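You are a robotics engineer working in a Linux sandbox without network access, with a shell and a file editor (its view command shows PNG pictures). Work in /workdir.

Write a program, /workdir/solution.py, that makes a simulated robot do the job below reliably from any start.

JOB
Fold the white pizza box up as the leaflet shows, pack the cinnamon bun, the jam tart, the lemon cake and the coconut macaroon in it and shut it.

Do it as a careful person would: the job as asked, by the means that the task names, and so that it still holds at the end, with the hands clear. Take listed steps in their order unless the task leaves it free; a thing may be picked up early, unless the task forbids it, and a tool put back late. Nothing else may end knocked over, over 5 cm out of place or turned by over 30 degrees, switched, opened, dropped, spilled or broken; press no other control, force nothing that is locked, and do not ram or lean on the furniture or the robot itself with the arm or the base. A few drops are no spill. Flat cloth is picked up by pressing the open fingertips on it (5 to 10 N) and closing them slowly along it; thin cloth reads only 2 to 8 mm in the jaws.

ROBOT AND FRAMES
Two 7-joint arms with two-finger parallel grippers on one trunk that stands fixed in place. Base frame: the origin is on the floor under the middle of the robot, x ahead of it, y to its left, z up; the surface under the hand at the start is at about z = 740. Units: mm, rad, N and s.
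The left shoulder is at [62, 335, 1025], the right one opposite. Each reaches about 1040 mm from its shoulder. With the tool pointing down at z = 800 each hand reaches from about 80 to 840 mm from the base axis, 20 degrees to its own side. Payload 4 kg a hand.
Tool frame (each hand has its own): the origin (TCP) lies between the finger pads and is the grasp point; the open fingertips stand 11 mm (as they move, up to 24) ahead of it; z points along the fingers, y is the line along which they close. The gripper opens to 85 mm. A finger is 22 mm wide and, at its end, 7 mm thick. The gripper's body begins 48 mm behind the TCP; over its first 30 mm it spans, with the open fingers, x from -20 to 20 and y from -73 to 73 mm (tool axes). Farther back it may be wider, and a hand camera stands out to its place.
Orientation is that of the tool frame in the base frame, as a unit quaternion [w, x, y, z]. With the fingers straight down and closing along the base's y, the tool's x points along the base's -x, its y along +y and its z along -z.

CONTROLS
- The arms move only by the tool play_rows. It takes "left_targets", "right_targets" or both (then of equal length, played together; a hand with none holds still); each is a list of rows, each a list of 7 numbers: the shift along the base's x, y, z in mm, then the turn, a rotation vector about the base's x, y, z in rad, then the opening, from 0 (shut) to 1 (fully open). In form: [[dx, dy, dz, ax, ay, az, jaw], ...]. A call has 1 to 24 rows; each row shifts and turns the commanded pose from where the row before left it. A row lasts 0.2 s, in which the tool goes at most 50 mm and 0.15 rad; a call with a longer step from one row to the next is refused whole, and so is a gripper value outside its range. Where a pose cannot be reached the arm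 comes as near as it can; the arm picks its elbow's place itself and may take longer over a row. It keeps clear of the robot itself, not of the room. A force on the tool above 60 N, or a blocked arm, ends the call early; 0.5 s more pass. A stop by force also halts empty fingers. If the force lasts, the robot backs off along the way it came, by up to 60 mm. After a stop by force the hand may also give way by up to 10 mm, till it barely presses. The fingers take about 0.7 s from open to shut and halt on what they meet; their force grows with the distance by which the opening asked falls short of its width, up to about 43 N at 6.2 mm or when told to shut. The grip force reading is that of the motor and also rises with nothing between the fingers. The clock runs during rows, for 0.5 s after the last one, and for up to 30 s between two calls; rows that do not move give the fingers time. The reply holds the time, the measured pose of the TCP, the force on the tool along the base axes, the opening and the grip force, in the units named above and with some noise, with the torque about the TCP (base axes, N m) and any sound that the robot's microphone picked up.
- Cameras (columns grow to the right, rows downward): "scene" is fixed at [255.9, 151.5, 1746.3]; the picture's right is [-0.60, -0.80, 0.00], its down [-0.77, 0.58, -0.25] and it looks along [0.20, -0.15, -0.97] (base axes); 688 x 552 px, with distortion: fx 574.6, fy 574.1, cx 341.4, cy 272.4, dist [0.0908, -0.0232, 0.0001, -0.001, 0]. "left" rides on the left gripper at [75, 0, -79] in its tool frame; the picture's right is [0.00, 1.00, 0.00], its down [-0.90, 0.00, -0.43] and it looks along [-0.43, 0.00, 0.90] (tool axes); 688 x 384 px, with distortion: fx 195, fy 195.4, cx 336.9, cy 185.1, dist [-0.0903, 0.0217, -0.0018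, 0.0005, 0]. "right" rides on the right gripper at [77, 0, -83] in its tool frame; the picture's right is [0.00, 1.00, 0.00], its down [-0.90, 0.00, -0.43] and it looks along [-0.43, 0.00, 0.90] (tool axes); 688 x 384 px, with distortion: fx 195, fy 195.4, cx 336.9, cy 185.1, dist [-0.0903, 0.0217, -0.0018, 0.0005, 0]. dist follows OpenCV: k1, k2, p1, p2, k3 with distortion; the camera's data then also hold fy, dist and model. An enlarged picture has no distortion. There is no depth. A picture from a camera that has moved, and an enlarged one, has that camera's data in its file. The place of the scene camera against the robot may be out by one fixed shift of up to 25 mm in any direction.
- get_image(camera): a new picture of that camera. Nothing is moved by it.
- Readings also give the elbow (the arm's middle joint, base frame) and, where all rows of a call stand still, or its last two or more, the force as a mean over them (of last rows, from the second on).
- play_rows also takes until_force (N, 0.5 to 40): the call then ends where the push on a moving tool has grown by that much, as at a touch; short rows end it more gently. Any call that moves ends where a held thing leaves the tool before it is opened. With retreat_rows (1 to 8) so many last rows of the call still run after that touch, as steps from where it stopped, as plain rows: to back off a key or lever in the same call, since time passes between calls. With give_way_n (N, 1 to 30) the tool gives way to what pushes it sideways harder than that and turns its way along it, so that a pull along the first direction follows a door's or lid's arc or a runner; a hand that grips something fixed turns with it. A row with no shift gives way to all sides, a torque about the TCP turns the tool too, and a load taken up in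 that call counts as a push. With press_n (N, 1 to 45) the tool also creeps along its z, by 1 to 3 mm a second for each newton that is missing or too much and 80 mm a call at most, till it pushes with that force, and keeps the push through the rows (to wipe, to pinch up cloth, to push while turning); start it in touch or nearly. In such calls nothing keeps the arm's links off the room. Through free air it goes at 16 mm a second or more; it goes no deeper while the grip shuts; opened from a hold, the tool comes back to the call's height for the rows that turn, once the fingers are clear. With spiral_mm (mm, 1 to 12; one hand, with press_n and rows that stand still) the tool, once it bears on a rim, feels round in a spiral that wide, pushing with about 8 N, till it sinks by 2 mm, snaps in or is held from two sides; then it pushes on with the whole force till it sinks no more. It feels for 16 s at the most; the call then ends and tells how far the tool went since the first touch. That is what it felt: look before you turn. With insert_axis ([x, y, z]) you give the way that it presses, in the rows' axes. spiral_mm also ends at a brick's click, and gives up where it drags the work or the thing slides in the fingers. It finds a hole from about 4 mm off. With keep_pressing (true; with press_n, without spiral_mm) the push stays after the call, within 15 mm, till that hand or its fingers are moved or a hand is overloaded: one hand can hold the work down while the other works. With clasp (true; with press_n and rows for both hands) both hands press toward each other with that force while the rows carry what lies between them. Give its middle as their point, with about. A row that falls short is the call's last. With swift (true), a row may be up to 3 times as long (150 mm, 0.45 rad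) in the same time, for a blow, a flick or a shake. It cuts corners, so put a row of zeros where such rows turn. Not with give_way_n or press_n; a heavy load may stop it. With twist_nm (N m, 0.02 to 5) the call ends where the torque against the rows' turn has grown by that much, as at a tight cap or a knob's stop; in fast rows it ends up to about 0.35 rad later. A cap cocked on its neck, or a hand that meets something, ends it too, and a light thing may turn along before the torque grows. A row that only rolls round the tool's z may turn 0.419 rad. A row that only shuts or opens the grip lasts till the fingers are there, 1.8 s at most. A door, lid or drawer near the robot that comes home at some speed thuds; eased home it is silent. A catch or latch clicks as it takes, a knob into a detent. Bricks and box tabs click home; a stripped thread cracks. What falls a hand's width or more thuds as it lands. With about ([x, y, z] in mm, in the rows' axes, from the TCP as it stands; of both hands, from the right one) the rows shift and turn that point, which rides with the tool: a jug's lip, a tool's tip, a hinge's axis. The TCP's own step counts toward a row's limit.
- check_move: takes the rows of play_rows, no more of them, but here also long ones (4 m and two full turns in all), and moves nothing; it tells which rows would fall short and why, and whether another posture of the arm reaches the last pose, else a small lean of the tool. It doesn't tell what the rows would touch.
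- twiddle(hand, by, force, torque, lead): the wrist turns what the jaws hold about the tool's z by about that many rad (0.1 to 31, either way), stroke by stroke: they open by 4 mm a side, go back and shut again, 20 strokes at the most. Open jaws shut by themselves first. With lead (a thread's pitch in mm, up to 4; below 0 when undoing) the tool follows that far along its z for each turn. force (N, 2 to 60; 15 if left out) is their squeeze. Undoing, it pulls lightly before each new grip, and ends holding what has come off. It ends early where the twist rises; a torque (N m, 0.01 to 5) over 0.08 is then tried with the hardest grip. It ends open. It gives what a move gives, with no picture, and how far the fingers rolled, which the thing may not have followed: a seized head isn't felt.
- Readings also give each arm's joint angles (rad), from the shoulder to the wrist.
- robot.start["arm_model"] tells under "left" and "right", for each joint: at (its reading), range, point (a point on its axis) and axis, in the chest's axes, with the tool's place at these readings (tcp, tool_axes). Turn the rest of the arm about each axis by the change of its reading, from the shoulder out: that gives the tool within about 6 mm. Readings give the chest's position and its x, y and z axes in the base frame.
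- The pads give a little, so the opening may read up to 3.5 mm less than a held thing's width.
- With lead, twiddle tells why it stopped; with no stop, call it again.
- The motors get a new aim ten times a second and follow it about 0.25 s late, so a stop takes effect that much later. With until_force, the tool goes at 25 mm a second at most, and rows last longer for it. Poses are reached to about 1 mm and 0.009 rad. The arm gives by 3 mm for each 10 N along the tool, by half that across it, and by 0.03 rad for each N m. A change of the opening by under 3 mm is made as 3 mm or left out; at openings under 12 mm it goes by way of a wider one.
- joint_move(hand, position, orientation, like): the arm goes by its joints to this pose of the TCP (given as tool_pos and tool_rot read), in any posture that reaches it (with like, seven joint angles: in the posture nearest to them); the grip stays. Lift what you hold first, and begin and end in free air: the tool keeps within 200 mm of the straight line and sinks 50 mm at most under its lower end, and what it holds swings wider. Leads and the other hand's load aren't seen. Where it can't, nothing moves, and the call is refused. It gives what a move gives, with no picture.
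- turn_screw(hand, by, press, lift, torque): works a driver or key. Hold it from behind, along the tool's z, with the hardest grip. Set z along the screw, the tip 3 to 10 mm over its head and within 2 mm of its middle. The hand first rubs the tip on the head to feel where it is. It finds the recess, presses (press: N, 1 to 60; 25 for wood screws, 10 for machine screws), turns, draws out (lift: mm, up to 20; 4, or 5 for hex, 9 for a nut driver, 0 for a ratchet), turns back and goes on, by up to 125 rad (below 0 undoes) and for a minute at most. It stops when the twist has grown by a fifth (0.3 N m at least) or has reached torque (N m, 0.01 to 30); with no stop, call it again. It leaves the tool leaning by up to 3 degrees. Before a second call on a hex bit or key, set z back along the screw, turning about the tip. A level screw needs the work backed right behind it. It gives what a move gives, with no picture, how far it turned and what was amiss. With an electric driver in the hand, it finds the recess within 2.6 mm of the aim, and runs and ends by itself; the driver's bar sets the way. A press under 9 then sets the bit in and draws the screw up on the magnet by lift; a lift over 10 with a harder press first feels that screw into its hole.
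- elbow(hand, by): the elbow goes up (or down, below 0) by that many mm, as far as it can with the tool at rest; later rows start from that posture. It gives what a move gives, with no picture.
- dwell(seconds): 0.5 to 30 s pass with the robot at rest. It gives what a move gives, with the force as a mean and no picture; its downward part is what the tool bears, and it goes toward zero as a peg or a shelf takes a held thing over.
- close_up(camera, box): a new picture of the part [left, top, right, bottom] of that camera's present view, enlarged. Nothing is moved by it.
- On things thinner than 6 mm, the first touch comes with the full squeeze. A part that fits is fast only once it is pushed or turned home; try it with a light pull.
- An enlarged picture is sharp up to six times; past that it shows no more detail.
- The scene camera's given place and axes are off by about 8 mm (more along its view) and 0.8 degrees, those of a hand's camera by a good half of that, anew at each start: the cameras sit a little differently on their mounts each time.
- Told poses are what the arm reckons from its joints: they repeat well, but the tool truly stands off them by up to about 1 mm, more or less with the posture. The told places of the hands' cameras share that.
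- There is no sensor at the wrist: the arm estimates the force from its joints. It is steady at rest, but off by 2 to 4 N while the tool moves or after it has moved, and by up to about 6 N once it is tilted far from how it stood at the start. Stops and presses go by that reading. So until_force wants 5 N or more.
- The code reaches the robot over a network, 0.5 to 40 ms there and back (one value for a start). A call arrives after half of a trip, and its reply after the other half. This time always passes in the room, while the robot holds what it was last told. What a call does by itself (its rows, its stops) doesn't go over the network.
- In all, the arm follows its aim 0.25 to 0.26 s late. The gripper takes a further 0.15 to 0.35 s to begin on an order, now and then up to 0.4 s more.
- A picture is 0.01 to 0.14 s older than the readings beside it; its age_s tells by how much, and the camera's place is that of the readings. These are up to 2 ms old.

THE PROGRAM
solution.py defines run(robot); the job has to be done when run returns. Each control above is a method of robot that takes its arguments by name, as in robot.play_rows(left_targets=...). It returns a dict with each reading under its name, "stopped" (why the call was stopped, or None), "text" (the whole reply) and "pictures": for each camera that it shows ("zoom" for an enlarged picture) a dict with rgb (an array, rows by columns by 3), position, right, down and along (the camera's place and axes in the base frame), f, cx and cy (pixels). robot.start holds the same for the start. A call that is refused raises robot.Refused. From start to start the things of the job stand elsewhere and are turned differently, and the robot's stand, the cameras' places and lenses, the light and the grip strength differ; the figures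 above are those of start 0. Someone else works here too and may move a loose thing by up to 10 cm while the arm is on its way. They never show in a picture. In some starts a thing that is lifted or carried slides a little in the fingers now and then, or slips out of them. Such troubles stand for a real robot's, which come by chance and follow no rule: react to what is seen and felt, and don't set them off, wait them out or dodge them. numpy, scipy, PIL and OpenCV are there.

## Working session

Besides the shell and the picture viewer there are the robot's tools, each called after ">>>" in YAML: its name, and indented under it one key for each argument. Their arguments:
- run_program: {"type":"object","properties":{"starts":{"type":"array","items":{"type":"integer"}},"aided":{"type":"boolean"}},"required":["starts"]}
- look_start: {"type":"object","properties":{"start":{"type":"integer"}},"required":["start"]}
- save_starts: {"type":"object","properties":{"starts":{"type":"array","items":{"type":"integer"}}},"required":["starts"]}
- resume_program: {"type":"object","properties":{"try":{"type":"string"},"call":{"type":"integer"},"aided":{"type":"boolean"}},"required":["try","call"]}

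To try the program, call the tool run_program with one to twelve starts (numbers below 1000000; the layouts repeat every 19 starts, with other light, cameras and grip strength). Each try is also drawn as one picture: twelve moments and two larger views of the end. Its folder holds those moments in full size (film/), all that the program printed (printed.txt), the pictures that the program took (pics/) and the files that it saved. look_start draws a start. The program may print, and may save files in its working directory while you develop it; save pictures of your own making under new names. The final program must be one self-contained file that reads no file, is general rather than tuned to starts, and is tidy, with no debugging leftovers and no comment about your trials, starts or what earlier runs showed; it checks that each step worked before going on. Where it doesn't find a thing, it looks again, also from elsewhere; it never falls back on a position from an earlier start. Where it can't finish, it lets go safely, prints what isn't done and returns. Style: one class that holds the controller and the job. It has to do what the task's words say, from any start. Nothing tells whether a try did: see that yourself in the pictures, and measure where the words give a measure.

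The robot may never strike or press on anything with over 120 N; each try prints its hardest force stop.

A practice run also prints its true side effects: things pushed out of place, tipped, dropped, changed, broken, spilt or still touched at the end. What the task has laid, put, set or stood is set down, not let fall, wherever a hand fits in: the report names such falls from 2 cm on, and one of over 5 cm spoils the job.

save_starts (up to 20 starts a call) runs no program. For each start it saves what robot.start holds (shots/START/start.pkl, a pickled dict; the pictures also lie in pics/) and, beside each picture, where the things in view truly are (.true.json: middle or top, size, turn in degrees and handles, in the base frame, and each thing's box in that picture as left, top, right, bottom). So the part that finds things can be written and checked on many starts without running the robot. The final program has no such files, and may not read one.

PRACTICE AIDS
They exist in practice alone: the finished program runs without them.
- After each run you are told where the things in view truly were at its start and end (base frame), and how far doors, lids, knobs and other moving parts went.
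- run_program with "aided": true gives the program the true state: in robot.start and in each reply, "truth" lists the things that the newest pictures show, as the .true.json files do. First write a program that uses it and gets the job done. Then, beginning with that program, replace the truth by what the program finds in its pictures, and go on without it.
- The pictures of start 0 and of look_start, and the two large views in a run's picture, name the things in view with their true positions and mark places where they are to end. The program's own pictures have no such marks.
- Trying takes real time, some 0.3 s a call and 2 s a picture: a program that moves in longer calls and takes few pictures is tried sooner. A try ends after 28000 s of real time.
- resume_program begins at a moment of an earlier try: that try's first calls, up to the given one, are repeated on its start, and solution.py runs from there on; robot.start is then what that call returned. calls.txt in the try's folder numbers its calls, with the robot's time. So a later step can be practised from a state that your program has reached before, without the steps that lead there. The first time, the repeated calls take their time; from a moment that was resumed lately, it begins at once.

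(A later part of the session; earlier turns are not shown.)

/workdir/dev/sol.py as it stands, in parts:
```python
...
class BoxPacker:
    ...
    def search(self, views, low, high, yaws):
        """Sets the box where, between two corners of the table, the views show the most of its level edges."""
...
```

```bash
cd /workdir && python3 - <<'E'
import glob,re
for f in sorted(glob.glob('runs/0[789]*/log.txt')):
    L=open(f).read().split('\n'); seq=[]
    for i,l in enumerate(L):
        if l.startswith(' |'):
            st=[tuple(map(float,m)) for m in re.findall(r'\|(-?\d+) r(-?\d+) N(-?\d+) T(-?\d+)',l)]
            p=next(x for x in L[i::-1] if ' push ' in x); mv=re.search(r'mv(\d+)',' '.join(L[i+1:i+3]))
            good=[s for s in st if s[2]>=4]; a=good[-1][0] if good else 0
            seq.append(f'N{st[0][2]:.0f}>{a:.0f}'+(f'(mv{mv.group(1)})' if mv and int(mv.group(1))>3 else ''))
            if a>44:
                if len(seq)>1: print(f[5:-8],re.findall(r'[lr]\[ *(\S+) +(\S+)',p),' '.join(seq))
                seq=[]
    if seq: print(f[5:-8],'END',seq)
E
```

```text
072_start18 [('91.1', '4.3'), ('0.4', '-30.9')] N11>13 N9>13 N13>65
072_start18 [('77.8', '202.4'), ('1.', '168.5')] N11>29 N10>63
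072_start84 [('3.4', '-30.4'), ('90.5', '4.2')] N11>15(mv6) N11>59(mv4)
078_start1010 [('-2.1', '168.'), ('78.3', '202.1')] N12>20 N11>63
082_start1003 [('1.9', '-32.4'), ('90.6', '5.1')] N11>11 N11>15 N13>11(mv4) N9>13 N12>60
082_start1015 [('-1.1', '-29.7'), ('90.2', '6.4')] N11>9 N10>57
082_start1015 [('1.4', '166.1'), ('-77.8', '203.1')] N10>26 N11>57
082_start84 [('0.2', '-31.7'), ('84.7', '5.1')] N12>12(mv6) N10>26(mv5) N10>63(mv9)
090_start3010 [('7.6', '-32.2'), ('90.4', '4.8')] N11>16(mv5) N11>20 N13>24(mv8) N9>58(mv4)
090_start3010 [('0.8', '168.1'), ('-77.9', '202.1')] N11>28 N10>56
090_start3011 [('-2.7', '169.5'), ('78.3', '205.')] N12>19 N10>18 N12>56(mv4)
091_start3014 [('-1.7', '-28.8'), ('-91.3', '5.9')] N10>12 N9>26 N13>59
091_start3014 [('-1.4', '168.7'), ('-78.4', '205.2')] N11>19 N10>61
091_start3017 [('3.1', '-31.7'), ('89.7', '4.7')] N12>15 N10>15 N13>16(mv4) N8>14 N12>20 N15>62(mv7)
091_start3017 [('-0.3', '168.4'), ('77.6', '201.')] N11>11 N10>9 N13>16 N10>14 N12>16 N14>63
```

```bash
cd /workdir && ls && ls dev src && grep -n "EDGE_PUSHES" -A3 src/*.py && cat dev/fin.py
```

```text
dev
pics
runs
shots
solution.py
src
src_035
src_045b
src_076
src_083
start0
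dev:
aid.py
common.py
e1.py
e2.py
ed.py
ends.py
fin.py
final.py
final_077.py
final_083.py
fitc.py
front.py
geo.py
lg.py
lib.py
lift.py
mk.sh
mock.py
mockx.py
ops.py
ops2.py
probe.py
r1.py
r2.py
rec.py
show.py
sides.py
sol.py
sweep.py
sweep2.py
t1.py
t10.py
t11.py
t12.py
t13.py
t14.py
t15.py
t16.py
t17.py
t18.py
t19.py
t2.py
t20.py
t21.py
t3.py
t4.py
t5.py
t6.py
t7.py
t8.py
t9.py
tints.npy

src:
p0_head.py
p1_model.py
p2_arm.py
p3_eye.py
p4_look.py
p5_fold.py
p6_job.py
src/p0_head.py:25:EDGE_PUSHES = 2 * ((11.5, 5.5), (10, 5), (13, 6), (9, 4.5), (12, 8), (14, 5), (11, 10), (8, 4))
src/p0_head.py-26-CHART_LOW, CHART_HIGH, CHART_PITCH = (100, -900), (1000, 800), 4
src/p0_head.py-27-
src/p0_head.py-28-Pose = namedtuple('Pose', 'place axes opening')
--
src/p6_job.py:28:        for force, lean in EDGE_PUSHES:
src/p6_job.py-29-            self.hold(self.fore, held_at)
src/p6_job.py-30-            if self.angles[name] < 18:
src/p6_job.py-31-                self.inspect(hand, y + 65, FAR)
--
src/p6_job.py:91:        for force, lean in EDGE_PUSHES:
src/p6_job.py-92-            self.hold(holder, held_at)
src/p6_job.py-93-            self.inspect(hand, PANELS[name].hinge[1], FAR, *[name] * bool(self.angles[name]))
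src/p6_job.py-94-            if self.angles[name] < 17:
import re,glob
t=''.join(open(f).read() for f in sorted(glob.glob('/workdir/src/p[0-6]*.py')))
t=t.replace("reached, trace = 0.0, ''","reached = 0.0")
t=''.join(l for l in t.splitlines(True) if not re.match(r'\s*(self\.(log|say|seen)\(|trace \+=)',l))
assert not re.search(r'self\.(log|say|seen)\b|trace',t)
open('/workdir/dev/final.py','w').write(t)
for i,l in enumerate(t.split('\n'),1):
    if len(l)>120: print('long',i,l)
print(len(t.split('\n')),'lines')
```

```bash
cd /workdir && python3 dev/fin.py && sed -n 1,420p dev/final.py
```

```text
1463 lines
"""Fold a flat pizza box, pack four pastries in it and shut it.

Lengths are in mm, angles in degrees and forces in N. Most places are given in the box frame:
its origin is on the table under the middle of the box's floor, y points to the lid, z up and
x to the robot's side. It is left-handed where the lid lies to the robot's left.
"""
import re
import time
from collections import namedtuple

import cv2
import numpy as np
from scipy import ndimage
from scipy.signal import fftconvolve
from scipy.spatial.transform import Rotation

TABLE = 740.0
CARD = 3.0
UP = np.array([0.0, 0.0, 1.0])
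SHOULDER = {'left': np.array([62.0, 335.0, 1025.0]), 'right': np.array([62.0, -335.0, 1025.0])}
WRIST = 310.0
REACH = (255.0, 700.0)
LONGEST_LEAD = 29.0
NEAR, BACK, FAR, FRONT = 0, 90, 180, -90
EDGE_PUSHES = 2 * ((11.5, 5.5), (10, 5), (13, 6), (9, 4.5), (12, 8), (14, 5), (11, 10), (8, 4))
CHART_LOW, CHART_HIGH, CHART_PITCH = (100, -900), (1000, 800), 4

Pose = namedtuple('Pose', 'place axes opening')
Panel = namedtuple('Panel', 'parent hinge way length outline')
Edges = namedtuple('Edges', 'numbers pixels along across fluted darkens')
Pastry = namedtuple('Pastry', 'name width radius tint leeway specks place')

SQUEEZE = 4.5
PALEST_BOARD = (0.14, 0.23)
PASTRIES = (Pastry('cinnamon bun', 51, 25.0, (0.20, 0.26), 0.12, 0, (-28, 29)),
            Pastry('jam tart', 50, 20.0, (0.40, -0.21), 0.23, 0, (28, -27)),
            Pastry('lemon cake', 48, 24.0, (-0.10, 0.36), 0.19, 0, (28, 29)),
            Pastry('coconut macaroon', 47, 22.5, (-0.03, -0.05), 0.09, 1, (-28, -27)))


class JobFailed(Exception):
    pass


def both_halves(half):
    return half + [(-x, y) for x, y in reversed(half)]


def blank():
    """The panels of the flat blank: each hangs on its parent and points from its hinge along way."""
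    panels = {
        'floor': Panel(None, None, None, None, both_halves([(76.5, -81.7), (76.5, 81.6)])),
        'front': Panel('floor', (0, -81.7), FRONT, 49.1, both_halves([(78, -130.8), (78, -81.7)])),
        'top': Panel('front', (0, -130.8), FRONT, 6.6, both_halves([(73.7, -137.4), (73.7, -130.8)])),
        'inner': Panel('top', (0, -137.4), FRONT, 46.9, both_halves(
            [(25, -184.3), (26.5, -187.4), (57.5, -187.4), (59, -184.3), (70.8, -184.3), (73.5, -137.4)])),
        'back': Panel('floor', (0, 81.6), BACK, 49.0, both_halves([(76.5, 81.6), (76.5, 130.6)])),
        'lid': Panel('back', (0, 130.6), BACK, 152.8, both_halves([(72.1, 130.6), (72.1, 283.4)])),
        'flap': Panel('lid', (0, 283.4), BACK, 41.6, both_halves([(67.3, 283.4), (55.7, 325)]))}
    for side, way in ((1, NEAR), (-1, FAR)):
        def mirrored(outline):
            return [(side * x, y) for x, y in outline][::side]
        panels['side', side] = Panel('floor', (side * 76.5, 0), way, 49.3, mirrored(
            [(76.5, -78.2), (125.8, -78.2), (125.8, 78.2), (76.5, 78.2)]))
        panels['front ear', side] = Panel(('side', side), (side * 102, -78.2), FRONT, 60.0, mirrored(
            [(80, -138.2), (113.7, -138.2), (123.7, -118.5), (123.7, -78.2), (80, -78.2)]))
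        panels['back ear', side] = Panel(('side', side), (side * 102, 78.2), BACK, 56.1, mirrored(
            [(80, 78.2), (123.8, 78.2), (123.8, 114.9), (113.7, 134.3), (80, 134.3)]))
        panels['wing', side] = Panel('lid', (side * 72.1, 207), way, 41.5, mirrored(
            [(72.1, 137), (81, 138.5), (89, 144), (97, 152), (106, 166), (113.6, 182), (113.6, 261),
             (72.1, 277.3)]))
    return panels


PANELS = blank()


def unit(azimuth):
    return np.array([np.cos(np.radians(azimuth)), np.sin(np.radians(azimuth)), 0.0])


def azimuth_of(vector):
    return np.degrees(np.arctan2(vector[1], vector[0]))


def at_most(vector, length):
    return vector * length / max(np.linalg.norm(vector), length)


def turn(vector):
    """The rotation matrix of a rotation vector in degrees."""
    return cv2.Rodrigues(np.radians(np.asarray(vector, float)))[0]


def down(camera, lean=0.0, toward=0.0):
    """Tool axes with the fingers down, the camera at one azimuth and the wrist leaned toward another."""
    return turn(lean * unit(toward + 90)) @ np.column_stack([unit(camera), unit(camera - 90), -UP])


def lookout(hand, ahead=0.0, aside=0.0, outward=0.0):
    """A pose high over the hand's own half of the table."""
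    side = np.sign(SHOULDER[hand][1])
    return Pose(np.array([430 + ahead, (280 + aside) * side, TABLE + 290]), down(outward * side), 0.0)


def twist(hand, place, axes):
    """How far the camera is turned from pointing away from the shoulder."""
    return azimuth_of(axes[:, 0]) - azimuth_of(place - SHOULDER[hand])


def tip_length(opening):
    """How far the fingertips stand ahead of the TCP."""
    return np.sqrt(57.5 ** 2 - (opening / 2 - 5.7) ** 2) - 33.0


def slope(way, angle):
    """Direction and outer normal of a panel that pointed along way and is raised by angle."""
    c, s, _ = unit(angle)
    return unit(way) * c + UP * s, unit(way) * s - UP * c


def folded(angles):
    """For each panel the rotation and shift that take it from the flat blank to its folded place."""
    places = {'floor': (np.eye(3), np.zeros(3))}
    for name, panel in PANELS.items():
        if panel.parent:
            rotation, shift = places[panel.parent]
            own = turn(angles[name] * unit(panel.way - 90))
            hinge = np.array([*panel.hinge, CARD / 2])
            places[name] = rotation @ own, shift + rotation @ (hinge - own @ hinge)
    return places


def inside(outline, points):
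    """Which of the plane's points lie in the polygon."""
    x, y = points[..., 0], points[..., 1]
    odd = np.zeros(x.shape, bool)
    for (x0, y0), (x1, y1) in zip(outline, outline[1:] + outline[:1]):
        if y0 != y1:
            odd ^= ((y0 > y) != (y1 > y)) & (x < x0 + (y - y0) * (x1 - x0) / (y1 - y0))
    return odd


def edge_spots():
    """Spots along the panels' edges: panel, place, outward direction, neighbouring panel and whether it's a crease."""
    spots = []
    outlines = [panel.outline for panel in PANELS.values()]
    for number, corners in enumerate(map(np.array, outlines)):
        for start, end in zip(corners, np.roll(corners, -1, 0)):
            count = int(np.linalg.norm(end - start) / 4)
            out = unit(azimuth_of(end - start) - 90)
            for index in range(count):
                place = np.append(start + (end - start) * (index + 0.5) / count, CARD / 2)
                mate = next((n for n, outline in enumerate(outlines) if inside(outline, place + 4.5 * out)), number)
                crease = bool(inside(outlines[mate], place + 0.5 * out))
                if not crease or index % 2:
                    spots.append((number, place, out, mate, crease))
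    return [np.array(column) for column in zip(*spots)]


EDGE_PANEL, EDGE_PLACE, EDGE_OUT, EDGE_MATE, EDGE_CREASE = edge_spots()


def sample(image, pixels):
    """The image's values at pixel places (column, row), blended between pixels."""
    flat = np.ascontiguousarray(pixels, np.float32).reshape(len(pixels), -1, 2)
    values = cv2.remap(image, flat, None, cv2.INTER_LINEAR, borderMode=cv2.BORDER_REPLICATE)
    return values.reshape(pixels.shape[:-1] + image.shape[2:])


def tints(rgb):
    """How much redder than green and how much greener than blue colours are, whatever their brightness."""
    return -np.diff(np.log(rgb + 12), axis=-1)


def level_grid(low, high, pitch, height):
    """Points of the base frame on a level plane, indexed by x and y."""
    x, y = np.meshgrid(np.arange(low[0], high[0], pitch), np.arange(low[1], high[1], pitch), indexing='ij')
    return np.stack([x, y, np.full(x.shape, TABLE + height)], -1)


class BoxPacker:
    """The controller and the job."""

    def __init__(self, robot):
        self.robot = robot
        self.state = robot.start
        self.aim = {hand: self.measured(hand) for hand in SHOULDER}
        self.mount = {hand: np.zeros(6) for hand in SHOULDER}
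        self.fore, self.aft = 'left', 'right'
        self.box = None
        self.angles = {name: 0.0 for name, panel in PANELS.items() if panel.parent}
        self.holder, self.held_at = None, 0
        self.clicks = 0
        self.room = None
        self.burden = None
        self.pastries = {}

    # ---------------------------------------------------------------- arms

    @property
    def origin(self):
        return np.array([*self.box[:2], TABLE])

    @property
    def mirror(self):
        return np.array([1 if self.fore == 'left' else -1, 1, 1])

    @property
    def axes(self):
        return turn(self.box[2] * UP) * self.mirror

    def local(self, point):
        """A point of the base frame in the box frame."""
        return self.axes.T @ (point - self.origin)

    def call(self, control, **arguments):
        reply = getattr(self.robot, control)(**arguments)
        if 'left_tool_pos' in reply:
            self.state = reply
        self.clicks += sum(line.count('click') for line in reply['text'].split('\n') if 'heard' in line)
        return reply

    def wait(self, seconds):
        return self.call('dwell', seconds=seconds)

    def measured(self, hand):
        axes = Rotation.from_quat(np.roll(self.state[hand + '_tool_rot'], -1)).as_matrix()
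        opening = float(np.clip(self.state[hand + '_opening'], 0, 85))
        return Pose(np.array(self.state[hand + '_tool_pos']), axes, opening)

    def tip(self, hand):
        """The point between the fingertips, in the box frame."""
        place, axes, opening = self.measured(hand)
        return self.local(place + axes[:, 2] * tip_length(opening))

    def push(self, hand):
        """The force that the hand exerts, in box axes."""
        return -self.axes.T @ self.state[hand + '_force']

    def holds(self, hand):
        return self.state[hand + '_opening'] > 1.0 and self.state[hand + '_finger_force'] > 0.6

    def give(self, hand, place, push):
        """How far the springy arm has to be aimed past a place to exert a push there."""
        force = self.axes @ push
        out = unit(azimuth_of(place - SHOULDER[hand]))
        sag = 0.3 + ((place - SHOULDER[hand]) @ out / 920) ** 2
        return at_most(force * [0.8, 0.8, sag] + 0.22 * (force[2] * out + (force @ out) * UP), LONGEST_LEAD)

    def reachable(self, hand, point, axes, pad):
        """The tool axes in the base frame, twisted and leaned as far as the arm needs to get to a point."""
        arm, axes = self.origin + self.axes @ point - SHOULDER[hand], self.axes @ axes
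        wound = azimuth_of(axes[:, 0]) - azimuth_of(arm)
        axes = turn((wound - np.clip(wound, -158, 158)) * axes[:, 2]) @ axes
        for _ in range(80):
            span = np.linalg.norm(arm - axes @ (pad + (WRIST + 20) * UP))
            if REACH[0] <= span <= REACH[1]:
                break
            axes = turn(0.5 * np.sign(REACH[0] - span) * unit(azimuth_of(arm) + 90)) @ axes
        return axes

    def pose(self, hand, point, axes, opening=0.0, pad=(0, 0, 0), push=(0, 0, 0)):
        """The pose that puts the fingertips, or the spot pad beside them, on a point of the box frame."""
        point, axes = self.origin + self.axes @ point, self.reachable(hand, point, axes, pad)
        place = point - axes @ (pad + tip_length(opening) * UP) + self.give(hand, point, push)
        return Pose(place, axes * [1, self.mirror[0], 1], opening)

    @staticmethod
    def rows(last, poses, step, swing):
        """Rows that lead from the last pose through the others, each with the pose at which it ends."""
        rows = []
        for pose in poses:
            shift = pose.place - last.place
            spin = Rotation.from_matrix(pose.axes @ last.axes.T).as_rotvec(degrees=True)
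            count = max(1, int(np.ceil(max(np.linalg.norm(shift) / step, np.linalg.norm(spin) / swing) - 1e-3)))
            row = [*(shift / count).tolist(), *np.radians(spin / count).tolist(), float(pose.opening / 85)]
            for part in np.arange(1, count + 1) / count:
                rows.append((row, Pose(last.place + shift * part, turn(spin * part) @ last.axes, pose.opening)))
            last = pose
        return rows

    def play(self, paths, step=40.0, swing=8.0, laden=None, **options):
        """Moves the hands along their paths together. Tells whether they went all the way."""
        rows = {hand: self.rows(self.aim[hand], poses, step, swing) for hand, poses in paths.items()}
        count = max(map(len, rows.values()))
        for own in rows.values():
            row, pose = own[-1]
            own += [([0.0] * 6 + row[6:], pose)] * (count - len(own))
        for first in range(0, count, 24):
            part = {hand: own[first:first + 24] for hand, own in rows.items()}
            targets = {hand + '_targets': [row for row, _ in own] for hand, own in part.items()}
            reply = self.call('play_rows', **targets, **options)
            self.aim.update({hand: own[-1][1] for hand, own in part.items()})
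            if not reply['stopped'] and 'out of reach' not in reply['text']:
                continue
            pinning = self.aim.get(self.holder)
            for hand in SHOULDER if 'now the measured one' in reply['text'] else paths:
                self.aim[hand] = self.measured(hand)._replace(opening=self.aim[hand].opening)
            if self.holder and self.holder not in paths:
                self.move(self.holder, pinning, step=6)
                self.bear_down()
            if 'left the tool' in str(reply['stopped']):
                self.wait(1)
                if laden is None or self.holds(laden):
                    done = first + int(re.search(r'row (\d+)|$', reply['text']).group(1) or 1) - 1
                    rest = {hand: [pose for _, pose in own[done:]] for hand, own in rows.items()}
                    return self.play(rest, step, swing, laden, **options)
            return False
        return True

    def move(self, hand, *poses, **options):
        return self.play({hand: poses}, **options)

    def haul(self, hand, *poses, **options):
        """Moves a hand that holds something. Tells whether it got there with it."""
        return self.move(hand, *poses, laden=hand, **options) and self.holds(hand)

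    def grip(self, hand, opening):
        self.move(hand, *[self.aim[hand]._replace(opening=opening)] * 3)

    def risen(self, hand, height):
        """The present pose with the fingertips at least so high over the table."""
        place, axes, opening = self.aim[hand]
        return Pose(np.array([*place[:2], max(place[2], TABLE + tip_length(0) + height)]), axes, opening)

    def swing_to(self, hand, pose):
        """Goes to a pose by the joints, into the posture with the elbow up and the wrist unwound."""
        sign = 1 if hand == 'right' else -1
        heading = azimuth_of(pose.place - SHOULDER[hand])
        like = [sign * np.radians(heading), 0.6, 0.0, 1.4, 0.0, 1.1, sign * np.radians(twist(hand, *pose[:2]))]
        self.call('joint_move', hand=hand, position=pose.place.tolist(), like=[float(q) for q in like],
                  orientation=np.roll(Rotation.from_matrix(pose.axes).as_quat(), 1).tolist())
        self.aim[hand] = pose._replace(opening=self.aim[hand].opening)

    def bear_down(self):
        """Makes the hand that pins the card press on it, unless it already does."""
        for _ in range(2):
            if self.push(self.holder)[2] > -22:
                self.trim({self.holder: -28 * UP})

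    def trim(self, pushes):
        """Corrects the hands' aims so that they exert the given pushes."""
        paths = {}
        for hand, push in pushes.items():
            place = self.measured(hand).place
            lead = self.aim[hand].place + self.give(hand, place, push - self.push(hand)) - place
            paths[hand] = [self.aim[hand]._replace(place=place + at_most(lead, LONGEST_LEAD))]
        self.play(paths, step=5)

    # ---------------------------------------------------------------- cameras

    def picture(self, hand, part=None):
        """A view from the hand's camera once the arm has come to rest, or a close-up of a part of it."""
        time.sleep(0.3)
        if part:
            picture = self.call('close_up', camera=hand, box=part)['pictures']['zoom']
        else:
            picture = self.call('get_image', camera=hand)['pictures'][hand]
        return self.view_of(hand, picture, {each: self.measured(each) for each in SHOULDER})

    def zoomed(self, view, point):
        """A close-up of the surroundings of a point in a view just taken."""
        half = np.array([110, 80]) * np.clip(170 / np.linalg.norm(point - view['position']), 0.52, 1)
        middle = self.project(view, point).clip(half, np.array(view['rgb'].shape[1::-1]) - half)
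        return self.picture(view['hand'], [int(edge) for edge in (*middle - half, *middle + half)])

    @staticmethod
    def view_of(hand, picture, tools):
        """A picture with what is needed to measure in it; balls stand for the hands that hide things."""
        balls = []
        for each, (place, axes, opening) in tools.items():
            half, tip = opening / 2, tip_length(opening)
            finger = ((half + 4, 6, 14), (half + 8, 26, 16), (half + 17, 49, 20), (half / 2 + 12, 70, 24),
                      (half / 2 + 38, 70, 22), (52, 89, 20))
            own = [(0, side * y, tip - back, radius) for y, back, radius in finger for side in (1, -1)]
            if each != hand:
                own += [(0, 0, z, 54) for z in range(-90, -340, -40)] + [(80, 0, -100, 32)]
            balls += [(place + axes @ ball[:3], ball[3]) for ball in own]
        rgb = cv2.GaussianBlur(picture['rgb'].astype(np.float32), (0, 0), 0.7)
        frame = np.column_stack([picture[axis] for axis in ('right', 'down', 'along')])
        return {'dist': np.zeros(5), 'fy': picture['f'], **picture,
                'hand': hand, 'tool': tools[hand][1], 'balls': balls, 'rgb': rgb, 'frame': frame}

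    def camera(self, view):
        """Place and axes of a view's camera, corrected for how it sits on its mount."""
        shift, spin = self.mount[view['hand']].reshape(2, 3) @ view['tool'].T
        return view['position'] + shift, turn(spin) @ view['frame']

    def project(self, view, points):
        place, frame = self.camera(view)
        seen = (points - place) @ frame
        depth = np.maximum(seen[..., 2], 0.3 * np.linalg.norm(seen, axis=-1))
        x, y = seen[..., 0] / depth, seen[..., 1] / depth
        k1, k2, p1, p2, k3 = view['dist']
        r2 = x * x + y * y
        scale = 1 + r2 * (k1 + r2 * (k2 + r2 * k3))
        return np.stack([view['cx'] + view['f'] * (x * scale + 2 * p1 * x * y + p2 * (r2 + 2 * x * x)),
                         view['cy'] + view['fy'] * (y * scale + 2 * p2 * x * y + p1 * (r2 + 2 * y * y))], -1)

    def in_sight(self, view, points):
        """Which points lie in the picture and are hidden by neither hand."""
        place, frame = self.camera(view)
        pixels = self.project(view, points)
        distance = np.linalg.norm(points - place, axis=-1)
        ray = (points - place) / distance[..., None]
        shown = (ray @ frame[:, 2] > 0.35) & (pixels > 4).all(-1)
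        shown &= (pixels < np.array(view['rgb'].shape[1::-1]) - 5).all(-1)
        for middle, radius in view['balls']:
            along = ray @ (middle - place)
            shown &= (along < 0) | (along > distance) | (np.sum((middle - place) ** 2) - along ** 2 > radius ** 2)
        return shown

    def panel_places(self):
        """Rotations and shifts that take the panels from the flat blank to the base frame."""
        rotations, shifts = map(np.array, zip(*folded(self.angles).values()))
        return self.axes @ rotations, self.origin + shifts @ self.axes.T

    def outline(self, *names):
        """The corners of panels, in the box frame."""
```

```bash
cd /workdir && sed -n 420,860p dev/final.py
```

```text
        """The corners of panels, in the box frame."""
        places = folded(self.angles)
        return np.array([places[name][0] @ (x, y, CARD / 2) + places[name][1]
                         for name in names for x, y in PANELS[name].outline])

    def edges(self, view):
        """The edge spots on the faces turned to the camera, their outward directions and normals, and which show."""
        rotations, shifts = self.panel_places()
        own = rotations[EDGE_PANEL]
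        points = np.einsum('nij,nj->ni', own, EDGE_PLACE) + shifts[EDGE_PANEL]
        outs, normals = np.einsum('nij,nj->ni', own, EDGE_OUT), own[:, :, 2]
        sight = (view['position'] - points) / np.linalg.norm(view['position'] - points, axis=1, keepdims=True)
        facing = np.sum(normals * sight, 1)
        bent = np.sum(normals * rotations[EDGE_MATE, :, 2], 1) < 0.8
        plain = (EDGE_MATE == EDGE_PANEL) | bent & ~(EDGE_CREASE & (facing > 0))
        plain &= abs(np.sum(np.cross(normals, outs) * sight, 1)) < 0.95
        return points + CARD / 2 * np.sign(facing)[:, None] * normals, outs, normals, plain

    def edges_shown(self, view):
        """The edge spots that a view should show, and how."""
        points, outs, normals, plain = self.edges(view)
        eye = self.camera(view)[0]
        numbers = np.flatnonzero(self.in_sight(view, points) & plain)
        for number, (panel, rotation, shift) in enumerate(zip(PANELS.values(), *self.panel_places())):
            start = (points[numbers] - shift) @ rotation - UP * CARD / 2
            end = (eye - shift) @ rotation - UP * CARD / 2
            part = start[:, 2] / (start[:, 2] - end[2] + 1e-9)
            crossing = inside(panel.outline, start + (end - start) * part[:, None])
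            numbers = numbers[~(crossing & (part > 0) & (part < 1) & (EDGE_PANEL[numbers] != number))]
        points, outs, normals = points[numbers], outs[numbers], normals[numbers]
        pixels = self.project(view, points)
        along = self.project(view, points + np.cross(normals, outs)) - pixels
        across = along[:, ::-1] * [1, -1] / (np.linalg.norm(along, axis=1, keepdims=True) + 1e-9)
        across *= np.sign(np.sum((self.project(view, points + outs) - pixels) * across, 1, keepdims=True))
        sight = eye - points
        cut = ~EDGE_CREASE[numbers]
        fluted = cut & (view['f'] * CARD * np.sum(outs * sight, 1) > 1.2 * np.sum(sight ** 2, 1))
        return Edges(numbers, pixels, along, across, fluted, fluted | cut & (normals[:, 2] > 0.95))

    @staticmethod
    def steps(view, edges, span):
        """Offsets across each edge, and by what share of its brightness the picture changes at each."""
        offsets = np.arange(-span - 1, span + 1.1, 0.5)
        line = edges.pixels[:, None] + offsets[:, None] * edges.across[:, None]
        along = edges.along * np.where(edges.fluted, 2, 0.7)[:, None]
        beside = np.array([sample(view['rgb'], line + aside * along[:, None]) for aside in range(-3, 4)])
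        profile = np.where(edges.fluted[:, None], np.sort(beside[..., 2], 0)[:2].mean(0), beside[..., 0].mean(0))
        light = ndimage.maximum_filter1d(profile, 9, axis=1)[:, 2:-2]
        fall = (profile[:, :-4] - profile[:, 4:]) / (light + 20)
        return offsets[2:-2], np.where(edges.darkens[:, None], fall, abs(fall))

    def match(self, view, span):
        """Looks for each shown edge spot within span pixels: the spots, their offsets and their weights."""
        edges = self.edges_shown(view)
        if not len(edges.numbers):
            return edges, np.zeros(0), np.zeros(0)
        offsets, fall = self.steps(view, edges, span)
        best = np.argmax(fall * (1 - 0.5 * (offsets / span) ** 2), 1).clip(1, len(offsets) - 2)
        around = (best[:, None] + np.arange(-3, 4)).clip(0, len(offsets) - 1)
        peak = np.take_along_axis(fall, around, 1)
        share = np.maximum(peak - 0.6 * peak.max(1, keepdims=True), 1e-9)
        offset = np.sum(share * offsets[around], 1) / share.sum(1)
        return edges, offset, np.clip(peak[:, 3] / 0.05 - 0.8, 0, 1) * (abs(offset) < span - 0.6)

    def agreement(self, view):
        """For each edge spot that a view should show, how well it does, from 0 to 1."""
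        _, offset, weight = self.match(view, 3)
        return weight * np.clip(2.2 - abs(offset), 0, 1)

    def fit(self, views, loose=(), mounts=False, spans=(10, 6, 4, 3)):
        """Fits the box's place, its bent or loose creases and maybe the camera mounts to the edges in the views."""
        hands = list(SHOULDER) if mounts else []
        creases = [name for name, angle in self.angles.items() if abs(angle) > 3 or name in loose]
        first = np.concatenate([self.box, [self.angles[name] for name in creases], *[self.mount[h] for h in hands]])
        leeway = np.array([3, 3, 1] + [3 if name in loose else 0.4 for name in creases]
                          + ([4] * 3 + [0.6] * 3) * len(hands))

        def take(values):
            self.box = values[:3].copy()
            self.angles.update(zip(creases, values[3:]))
            self.mount.update(zip(hands, values[3 + len(creases):].reshape(-1, 6).copy()))

        def misses(values):
            take(values)
            return np.concatenate([
                np.sum((self.project(view, self.edges(view)[0][edges.numbers]) - edges.pixels) * edges.across, 1)
                - offset for view, (edges, offset, _) in zip(views, matches)])

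        values = first.copy()
        for span in spans:
            matches = [self.match(view, span) for view in views]
            weight = np.concatenate([match[2] for match in matches])
            miss = misses(values)
            slopes = np.column_stack([(misses(values + nudge) - miss) / 1e-4 for nudge in 1e-4 * np.eye(len(values))])
            weight *= abs(slopes).max(1, initial=0) < 100
            change = np.zeros(len(values))
            for width in np.geomspace(span, 1.0, 8):
                trust = weight / (1 + ((miss + slopes @ change) / width) ** 2) ** 2
                change = np.linalg.solve((slopes.T * trust) @ slopes + np.diag(leeway ** -2.0),
                                         (first - values) / leeway ** 2 - (slopes.T * trust) @ miss)
            values = values + change
            take(values)

    def search(self, views, low, high, yaws):
        """Sets the box where, between two corners of the table, the views show the most of its level edges."""
        self.box = np.zeros(3)
        points, outs, normals, plain = self.edges({'position': 1e4 * UP})
        along = np.cross(outs, normals)
        level = (abs(along[:, 2]) < 0.2) & plain
        level &= EDGE_CREASE | (np.arange(len(level)) % 2 == 0)
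        ground, rim = (level & (abs(points[:, 2] - TABLE - height) < 5) for height in (CARD, 50))
        layers = []
        for height, power, chosen, ways in ((CARD, 1, ground & ~EDGE_CREASE & (normals[:, 2] > 0.95), -outs),
                                            (CARD, 2, ground & EDGE_CREASE, np.cross(along, UP)),
                                            (50, 2, rim, np.cross(along, UP))):
            if chosen.any():
                field = self.edge_field(views, level_grid(np.subtract(low, 340), np.add(high, 340), 2, height), power)
                layers.append((field, power, points[chosen, :2] @ (1, 1j), ways[chosen, :2] @ (1, 1j)))
        rows, columns = (np.subtract(high, low) // 4).astype(int)
        best = -np.inf
        for yaw in yaws:
            spin = np.exp(1j * np.radians(yaw))
            score = np.zeros((rows, columns), np.complex64)
            for field, power, spots, ways in layers:
                for cell, way in zip((spots * spin / 4 + 85.5 + 85.5j).tolist(), (ways * spin).conj().tolist()):
                    i, j = int(cell.real), int(cell.imag)
                    score += way ** power * field[i:i + rows, j:j + columns]
            if score.real.max() > best:
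                best = score.real.max()
                self.box = np.array([*(low + 4.0 * np.array(np.unravel_index(score.real.argmax(), score.shape))), yaw])

    def edge_field(self, views, grid, power):
        """Where the views show edges on a level grid: the way to the brighter side, as a complex number's power."""
        field, count = 0, 0
        for view in views:
            shown = self.in_sight(view, grid[::2, ::2])
            shade = cv2.GaussianBlur(np.log(sample(view['rgb'], self.project(view, grid))[..., 0] + 20), (0, 0), 1)
            rise = np.gradient(shade, axis=0) + 1j * np.gradient(shade, axis=1)
            rise = np.exp(1j * power * np.angle(rise)) * np.clip(abs(rise) / 0.04 - 0.6, 0, 1)
            rise = cv2.GaussianBlur(np.dstack([rise.real, rise.imag]), (0, 0), 1.5)[::2, ::2] @ (1, 1j)
            field, count = field + rise * shown, count + shown
        return (field / np.maximum(count, 1)).astype(np.complex64)

    def chart(self, views):
        """Maps how far each spot of the table is from its edge and from other things, and what lies on the blank."""
        grid = level_grid(CHART_LOW, CHART_HIGH, CHART_PITCH, 0)
        covered = np.any([inside(panel.outline, (grid - self.origin) @ self.axes) for panel in PANELS.values()], 0)
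        bare, seen, plain = np.zeros((3, *covered.shape), bool)
        for view in views:
            ray = view['position'] - grid
            shown = self.in_sight(view, grid) & (ray[..., 2] > 0.45 * np.linalg.norm(ray, axis=-1))
            card = shown & ndimage.binary_erosion(covered, iterations=3)
            if card.sum() > 100:
                colour = np.log(sample(cv2.GaussianBlur(view['rgb'], (0, 0), 1.2), self.project(view, grid)) + 5)
                red, green, blue = np.moveaxis(colour - np.median(colour[card], 0), -1, 0)
                bare |= shown & (2 * green - red - blue > 0.09) & (green - red > 0.01) & (green > -1.2)
                plain |= shown & (red > -1.6) & (np.hypot(red - green, green - blue) < 0.4)
                seen |= shown & (red > -1.6)
        bare = ndimage.binary_closing(ndimage.binary_opening(bare, iterations=2), iterations=2)
        labels = ndimage.label(bare)[0]
        around = ndimage.binary_dilation(covered, iterations=4)
        bare = np.isin(labels, np.flatnonzero(np.bincount(labels[around & bare]) > 40))
        table = np.zeros(bare.shape, np.uint8)
        cv2.fillConvexPoly(table, cv2.convexHull(np.argwhere(bare)[:, ::-1].astype(np.int32)), 1)
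        free = ndimage.binary_closing(bare | covered, iterations=3) & (table > 0)
        labels = ndimage.label(ndimage.binary_opening(seen & ~plain & (table > 0), iterations=2))[0]
        things = (labels > 0) & (np.bincount(labels.ravel())[labels] > 300)
        if (things & around).any():
            distance = CHART_PITCH * ndimage.distance_transform_edt(~(things & around))
            free &= distance > 35
            unfit = ndimage.binary_dilation(around, iterations=2) | ~ndimage.binary_erosion(things, iterations=4)
            self.burden = grid[np.unravel_index(np.argmin(distance + 1e3 * unfit), distance.shape)]
        self.room = CHART_PITCH * (ndimage.distance_transform_edt(free) - ndimage.distance_transform_edt(~free))

    def calibrate(self):
        """Looks at the flat blank from many sides with both cameras and fits their mounts to it."""
        views = []
        for hand, end, y in ((self.aft, 1, 270), (self.fore, -1, -130)):
            self.retire(*set(SHOULDER) - {hand})
            for point, camera in (((0, 30 * end, 150), 90 * end), ((0, y, 170), 135 * end), ((0, y, 60), FAR),
                                  ((0, y + 60 * end, 80), -90 * end), ((0, y / 2, 150), FAR)):
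                self.move(hand, self.pose(hand, point, down(camera)))
                views.append(self.picture(hand))
        self.fit(views, mounts=True, spans=(20, 14, 10, 6, 4, 3, 3))
        return views

    def survey(self):
        """Finds the blank, calibrates both hand cameras on it and maps the free table."""
        for hand in sorted(SHOULDER, key=lambda each: self.aim[each].place[1] * SHOULDER[each][1]):
            self.swing_to(hand, lookout(hand))
        for ahead in (0, 70, -70):
            self.mount = {hand: np.zeros(6) for hand in SHOULDER}
            wide = []
            for outward in (0, 70):
                self.play({hand: [lookout(hand, ahead, 0, outward)] * 3 for hand in SHOULDER})
                wide += [self.picture(hand) for hand in SHOULDER]
            self.search(wide, (250, -450), (730, 350), np.arange(0, 360, 2.5))
            self.fit(wide, mounts=True)
            if max(self.agreement(view).sum() for view in wide) < 60:
                continue
            self.fore, self.aft = ('left', 'right') if unit(self.box[2])[0] < 0 else ('right', 'left')
            close = self.calibrate()
            shares = [self.share([view]) for view in close]
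            if min(shares) > 0.5:
                self.chart(wide + close)
                return
        raise JobFailed('the flat box is not to be seen')

    def share(self, views):
        """The share of the box's edges that the views show where they should."""
        found = np.concatenate([self.agreement(view) for view in views])
        return found.sum() / max(len(found), 40)

    def merit(self, views):
        return sum(np.sum(self.agreement(view) - 0.4) for view in views)

    def scan(self, views, name, expected):
        """Sets a crease to the angle that fits the views best."""
        merits = {}
        pitch = 1.0 if name in ('back', 'lid') else 2.0
        for angle in np.arange(-50 if 'ear' in name[0] else 0, max(expected, 55) + 14, pitch):
            self.angles[name] = angle
            merits[angle] = self.merit(views) - np.sqrt(2 * abs(angle - expected) + 8)
        self.angles[name] = max(merits, key=merits.get)

    def settle(self, views, creases=(), states=()):
        """Fits the box to the views, in each likely state, from where it was and from wherever else it may be."""
        box, angles = self.box, self.angles
        fits = []
        for state in states or [angles]:
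            self.angles = state
            self.search(views, box[:2] - 128, box[:2] + 132, box[2] + np.arange(-36, 37, 3))
            moved = np.linalg.norm((self.box - box) * (1, 1, 3)) > 6
            for doubt, start in [(0, box)] + [(8, self.box)] * int(moved):
                self.box, self.angles = start, dict(state)
                self.fit(views, creases, spans=(7, 4))
                for name in creases:
                    self.scan(views, name, state[name])
                self.fit(views, creases, spans=(4, 3))
                fits.append((self.merit(views) - doubt, self.box, self.angles))
        _, self.box, self.angles = max(fits, key=lambda fit: fit[0])
        if self.share(views) > 0.45:
            return True
        self.box, self.angles = box, angles
        return False

    def look(self, hand, *creases, states=()):
        """Measures anew where the box is and how the named creases stand, if need be from higher up."""
        away = 50 if hand == self.aft else -50
        for shift in ((0, 0), (70, away), (-140, 0), None):
            if self.settle([self.picture(each) for each in SHOULDER if each in (hand, self.holder)], creases, states):
                return
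            if shift:
                self.move(hand, self.risen(hand, 240), self.pose(hand, (*self.tip(hand)[:2] + shift, 240), down(FAR)))
        raise JobFailed('the box is not to be seen')

    def inspect(self, hand, y, camera, *creases, height=130, states=()):
        """Looks at the box from above its middle line, and pins it anew if it has moved under the holding hand."""
        self.move(hand, self.risen(hand, height - 40), self.pose(hand, (0, y, height), down(camera)))
        self.look(hand, *creases, states=states)
        if self.holder:
            self.hold(self.holder, self.held_at)

    def spot_pastry(self, view, pastry, middle, reach, shun=()):
        """The likeliest place of a pastry within reach of a middle, and how much it looks like it there."""
        grid = level_grid(middle[:2] - reach - 36, middle[:2] + reach + 36, 1.0, 22)
        rgb = sample(view['rgb'], self.project(view, grid))
        tint = cv2.GaussianBlur(tints(rgb), (0, 0), 1.5)
        rise = np.gradient(tint, axis=0) + 1j * np.gradient(tint, axis=1)
        rise *= self.in_sight(view, grid)[..., None] / np.sqrt(np.sum(abs(rise) ** 2, -1, keepdims=True) + 0.008 ** 2)
        around = np.add.outer(np.arange(-36, 37), 1j * np.arange(-36, 37))[..., None]
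        radius = abs(around)

        def mean(image, weight, factor=1):
            return fftconvolve(image, factor * weight / weight.sum(), 'same').real

        rim = mean(rise, np.exp(-((radius - pastry.radius) / 1.5) ** 2), np.exp(-1j * np.angle(around)))
        own = mean(np.minimum(tint, 0.75), (radius > 8) & (radius < 18))
        beside = np.maximum(mean(np.minimum(tint, 0.45), (radius > 28) & (radius < 36)), PALEST_BOARD)
        off_tint = np.linalg.norm(own - beside - pastry.tint, axis=-1)
        score = np.linalg.norm(rim, axis=-1) - 3 * np.maximum(off_tint - pastry.leeway, 0)
        if pastry.specks and view['f'] > 2 * (view['position'][2] - TABLE):
            xx, xy, yy = (ndimage.gaussian_filter(np.log(rgb[..., 2] + 12), 1.1, order)
                          for order in ((2, 0), (1, 1), (0, 2)))
            specks = ndimage.maximum_filter((xx + yy) / 2 - np.hypot((xx - yy) / 2, xy), 7)
            specks = np.clip(specks / 0.008 - 0.7, 0, 1)[..., None]
            score += (mean(specks, radius < 23) - mean(specks, (radius > 25) & (radius < 33)))[..., 0] - 0.15
        for place in shun:
            score[np.linalg.norm(grid - place, axis=-1) < 25] = 0
        score, grid = score[36:-36, 36:-36], grid[36:-36, 36:-36]
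        return grid[np.unravel_index(score.argmax(), score.shape)], score.max()

    # ---------------------------------------------------------------- handling the card

    def retire(self, *hands):
        """Takes hands up and away to their own sides."""
        height = max(self.outline(*PANELS)[:, 2].max() + 35, 130)
        self.play({hand: [self.risen(hand, height), lookout(hand, -30, 200)] for hand in hands})

    def hold(self, hand, y):
        """Pins the card to the table with shut fingers, at y on the box's middle line."""
        if self.holder == hand and np.linalg.norm(self.tip(hand)[:2] - (0, y)) < 10:
            self.bear_down()
            return
        self.let_go()
        way = FRONT if hand == self.fore else BACK
        axes = down(way, 24, way)
        other = self.aft if hand == self.fore else self.fore
        if not self.holds(other) and (self.tip(other)[1] - y) * np.sign(way) > -160:
            self.move(other, self.risen(other, 90), self.pose(other, (0, y, 130) - 170 * unit(way), down(FAR)))
        self.move(hand, self.risen(hand, 90), self.pose(hand, (0, y, 110), axes))
        self.look(hand)
        self.move(hand, self.pose(hand, (0, y, 85), axes), self.pose(hand, (0, y, 14), axes), step=25)
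        self.holder, self.held_at = hand, y
        self.move(hand, self.pose(hand, (0, y, 6.5), axes, push=-28 * UP), step=6)
        self.trim({hand: -28 * UP})

    def let_go(self):
        """Lifts the hand that pins the card."""
        if self.holder:
            hand, self.holder = self.holder, None
            here = self.aim[hand]._replace(place=self.measured(hand).place)
            self.move(hand, *[here._replace(place=here.place + z * UP) for z in (0, 5, 15, 100)], step=25)

    def lift_edge(self, hand, name, y, force, lean):
        """Raises a lying panel by pushing on its cut edge with the pad of an open finger and dragging that up."""
        panel = PANELS[name]
        out, opening = unit(panel.way), 66
        hinge = np.array([panel.hinge[0], y, 0])
        axes = down(BACK if panel.way in (NEAR, FAR) else FAR, lean, panel.way)
        pad = np.array([0, opening / 2 * np.sign(axes[:, 1] @ out), 0])

        def at(radius, height, push=(0, 0, 0)):
            return self.pose(hand, hinge + radius * out + height * UP, axes, opening, pad, push)

        radius, gap, _ = panel.length * unit(max(self.angles[name], 0))
        height = max(gap - 5, 0)
        ground = -5 * UP * (height == 0)
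        self.move(hand, self.risen(hand, 80), at(radius + 8, 80), at(radius + 8, height + 8))
        self.move(hand, at(radius + 8, height, ground), at(radius, height, ground),
                  at(radius - 2, height, ground - 8 * out), step=4)
        for _ in range(2):
            ground[2] = min(ground[2], self.push(hand)[2]) if height == 0 else self.push(hand)[2]
            self.trim({hand: ground - force * out, self.holder: force / 4 * out - 32 * UP})
        reached = 0.0
        for _ in range(20):
            contact = self.tip(hand) + axes @ pad - hinge
            edge = contact + (gap - height) * UP
            angle = azimuth_of((edge @ out, edge[2]))
            along, under = slope(panel.way, angle)
            pressure = -self.push(hand) @ along
            if pressure < 0.35 * force or edge @ along < panel.length - 12:
                break
            reached = angle
            if angle > 55:
                break
            step = self.give(hand, self.aim[hand].place, 0.7 * (pressure - force) * along)
            step -= self.axes @ slope(panel.way, angle + 3)[1] * (4 if angle < 22 else 7)
            self.move(hand, self.aim[hand]._replace(place=self.aim[hand].place + step), step=3)
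        pinned = self.aim[self.holder]
        eased = self.measured(self.holder).place + self.give(self.holder, pinned.place, -28 * UP)
        self.play({hand: [at(contact @ out, contact[2] + 3), at(panel.length + 14, contact[2] + 15)],
                   self.holder: [pinned._replace(place=eased)]}, step=15)
        self.angles[name] = max(self.angles[name], (0.5 if name == 'inner' else 0.6) * reached - 9)
        self.look(hand)

    def bend(self, hand, name, y, top):
        """Pushes a lifted side panel over to the angle top and keeps it there till the crease has set."""
        panel, start = PANELS[name], min(self.angles[name], 75)
        out, hinge = unit(panel.way), np.array([panel.hinge[0], y, CARD / 2])
        axes = down(BACK, 26, BACK)
        corners = np.array([(x, side * y, -z) for x in (-8, 8) for side in (1, -1)
                            for y, z in ((5.5, 0), (11, 6.5), (12.5, 11))]) @ axes.T

        def at(angle, force, off=(0, 0, 0)):
            along, under = slope(panel.way, angle)
            if angle < 95:
                point = hinge + panel.length * along + CARD / 2 * under + 12.5 * out
                point[2] = max(point[2] - 15, 6.5)
                return self.pose(hand, point + off, axes, push=-force * out)
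            corner = corners[np.argmin(corners @ under)] * [1, 0, 1]
            return self.pose(hand, hinge + (panel.length - 8) * along + CARD / 2 * under - corner, axes,
                             push=-force * under)

        self.move(hand, self.risen(hand, 55), at(start, 0, 12 * out + 45 * UP),
                  *[at(start, 0, 9 * out + rise * UP) for rise in (12, 4, 0)])
        if self.move(hand, *[at(angle, 5) for angle in np.linspace(start, 90, 5)], step=15, until_force=25):
            self.move(hand, *[at(angle, 5) for angle in np.linspace(105, top, 5)], step=15)
            self.wait(5)
            self.move(hand, *[at(angle, 0) for angle in np.linspace(top, 0.6 * top - 15, 5)], step=20)
            self.angles[name] = 0.57 * top
        self.move(hand, self.pose(hand, self.tip(hand) + 6 * out, axes))

    def turn_ear(self, hand, name, top):
        """Sweeps a shut hand round an ear's upright hinge till the ear is turned in by top."""
        panel = PANELS[name]
        side, end = name[1], unit(panel.way)[1]
        hinge = np.array([side * 77, panel.hinge[1], 8])
        axes = down(panel.way)

        def at(angle, rise=0):
            c, s, _ = unit(angle)
            along, behind = np.array([-side * s, end * c, 0]), np.array([side * c, end * s, 0])
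            finger = max(11 * abs(s) + 5.5 * abs(c), 7 * abs(s) + 22 * abs(c))
            return self.pose(hand, hinge + 40 * along + (CARD / 2 + finger) * behind + rise * UP, axes)

        start = self.angles[name] - 22
        behind_ear = self.move(hand, self.risen(hand, 75), at(start, 70), at(start, 10))
        if behind_ear and self.move(hand, *map(at, np.linspace(start, top, 13)), step=20):
            self.wait(5)
            self.move(hand, *map(at, np.linspace(top, 75, 7)), at(75, 70), step=25)

    def end_pose(self, hand, name, chain, lean, opening=0.0):
        """The grip on the panel at one end of the blank, with the wall that carries it raised by chain."""
        panel = PANELS[name]
        root = np.array([0, np.sign(panel.hinge[1]) * 81.6, CARD / 2])
        radius = abs(panel.hinge[1]) - 81.6 + min(chain / 10, 1)
        point = root + radius * slope(panel.way, chain)[0] + 16 * slope(panel.way, 90 - lean)[0]
        return self.pose(hand, point, down(FAR, lean, panel.way), opening)

    def scoop(self, hand, name):
        """Slips one finger under the lifted panel at an end of the blank and pinches that panel."""
        panel = PANELS[name]
        out, hinge = unit(panel.way), np.array([*panel.hinge, 0])
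        axes = down(FAR, 30, panel.way)

        def at(radius, height, opening):
            pad = (0, np.sign(axes[:, 1] @ out) * opening / 2, 0)
            return self.pose(hand, hinge + radius * out + height * UP, axes, opening, pad)

        start = panel.length + 12
        self.move(hand, self.risen(hand, 55), *[at(start, 50, 36)] * 2, at(start, 6, 36), step=25)
        self.move(hand, at(panel.length - 14, 7, 36), at(20, 10, 36), at(16, 12, 28), at(13, 13, 20), at(11, 14, 12),
                  *[self.end_pose(hand, name, 0, 30)] * 4, step=9)

    def pinch_from_above(self, hand, name):
        """Pinches the panel at an end of the blank where it already stands up."""
        panel = PANELS[name]
        above = self.pose(hand, (*panel.hinge, 75) + 27 * unit(panel.way), down(FAR, 20, panel.way), 44)
        self.move(hand, above, above, self.end_pose(hand, name, 0, 20, 44), step=25)
        self.grip(hand, 0)
```

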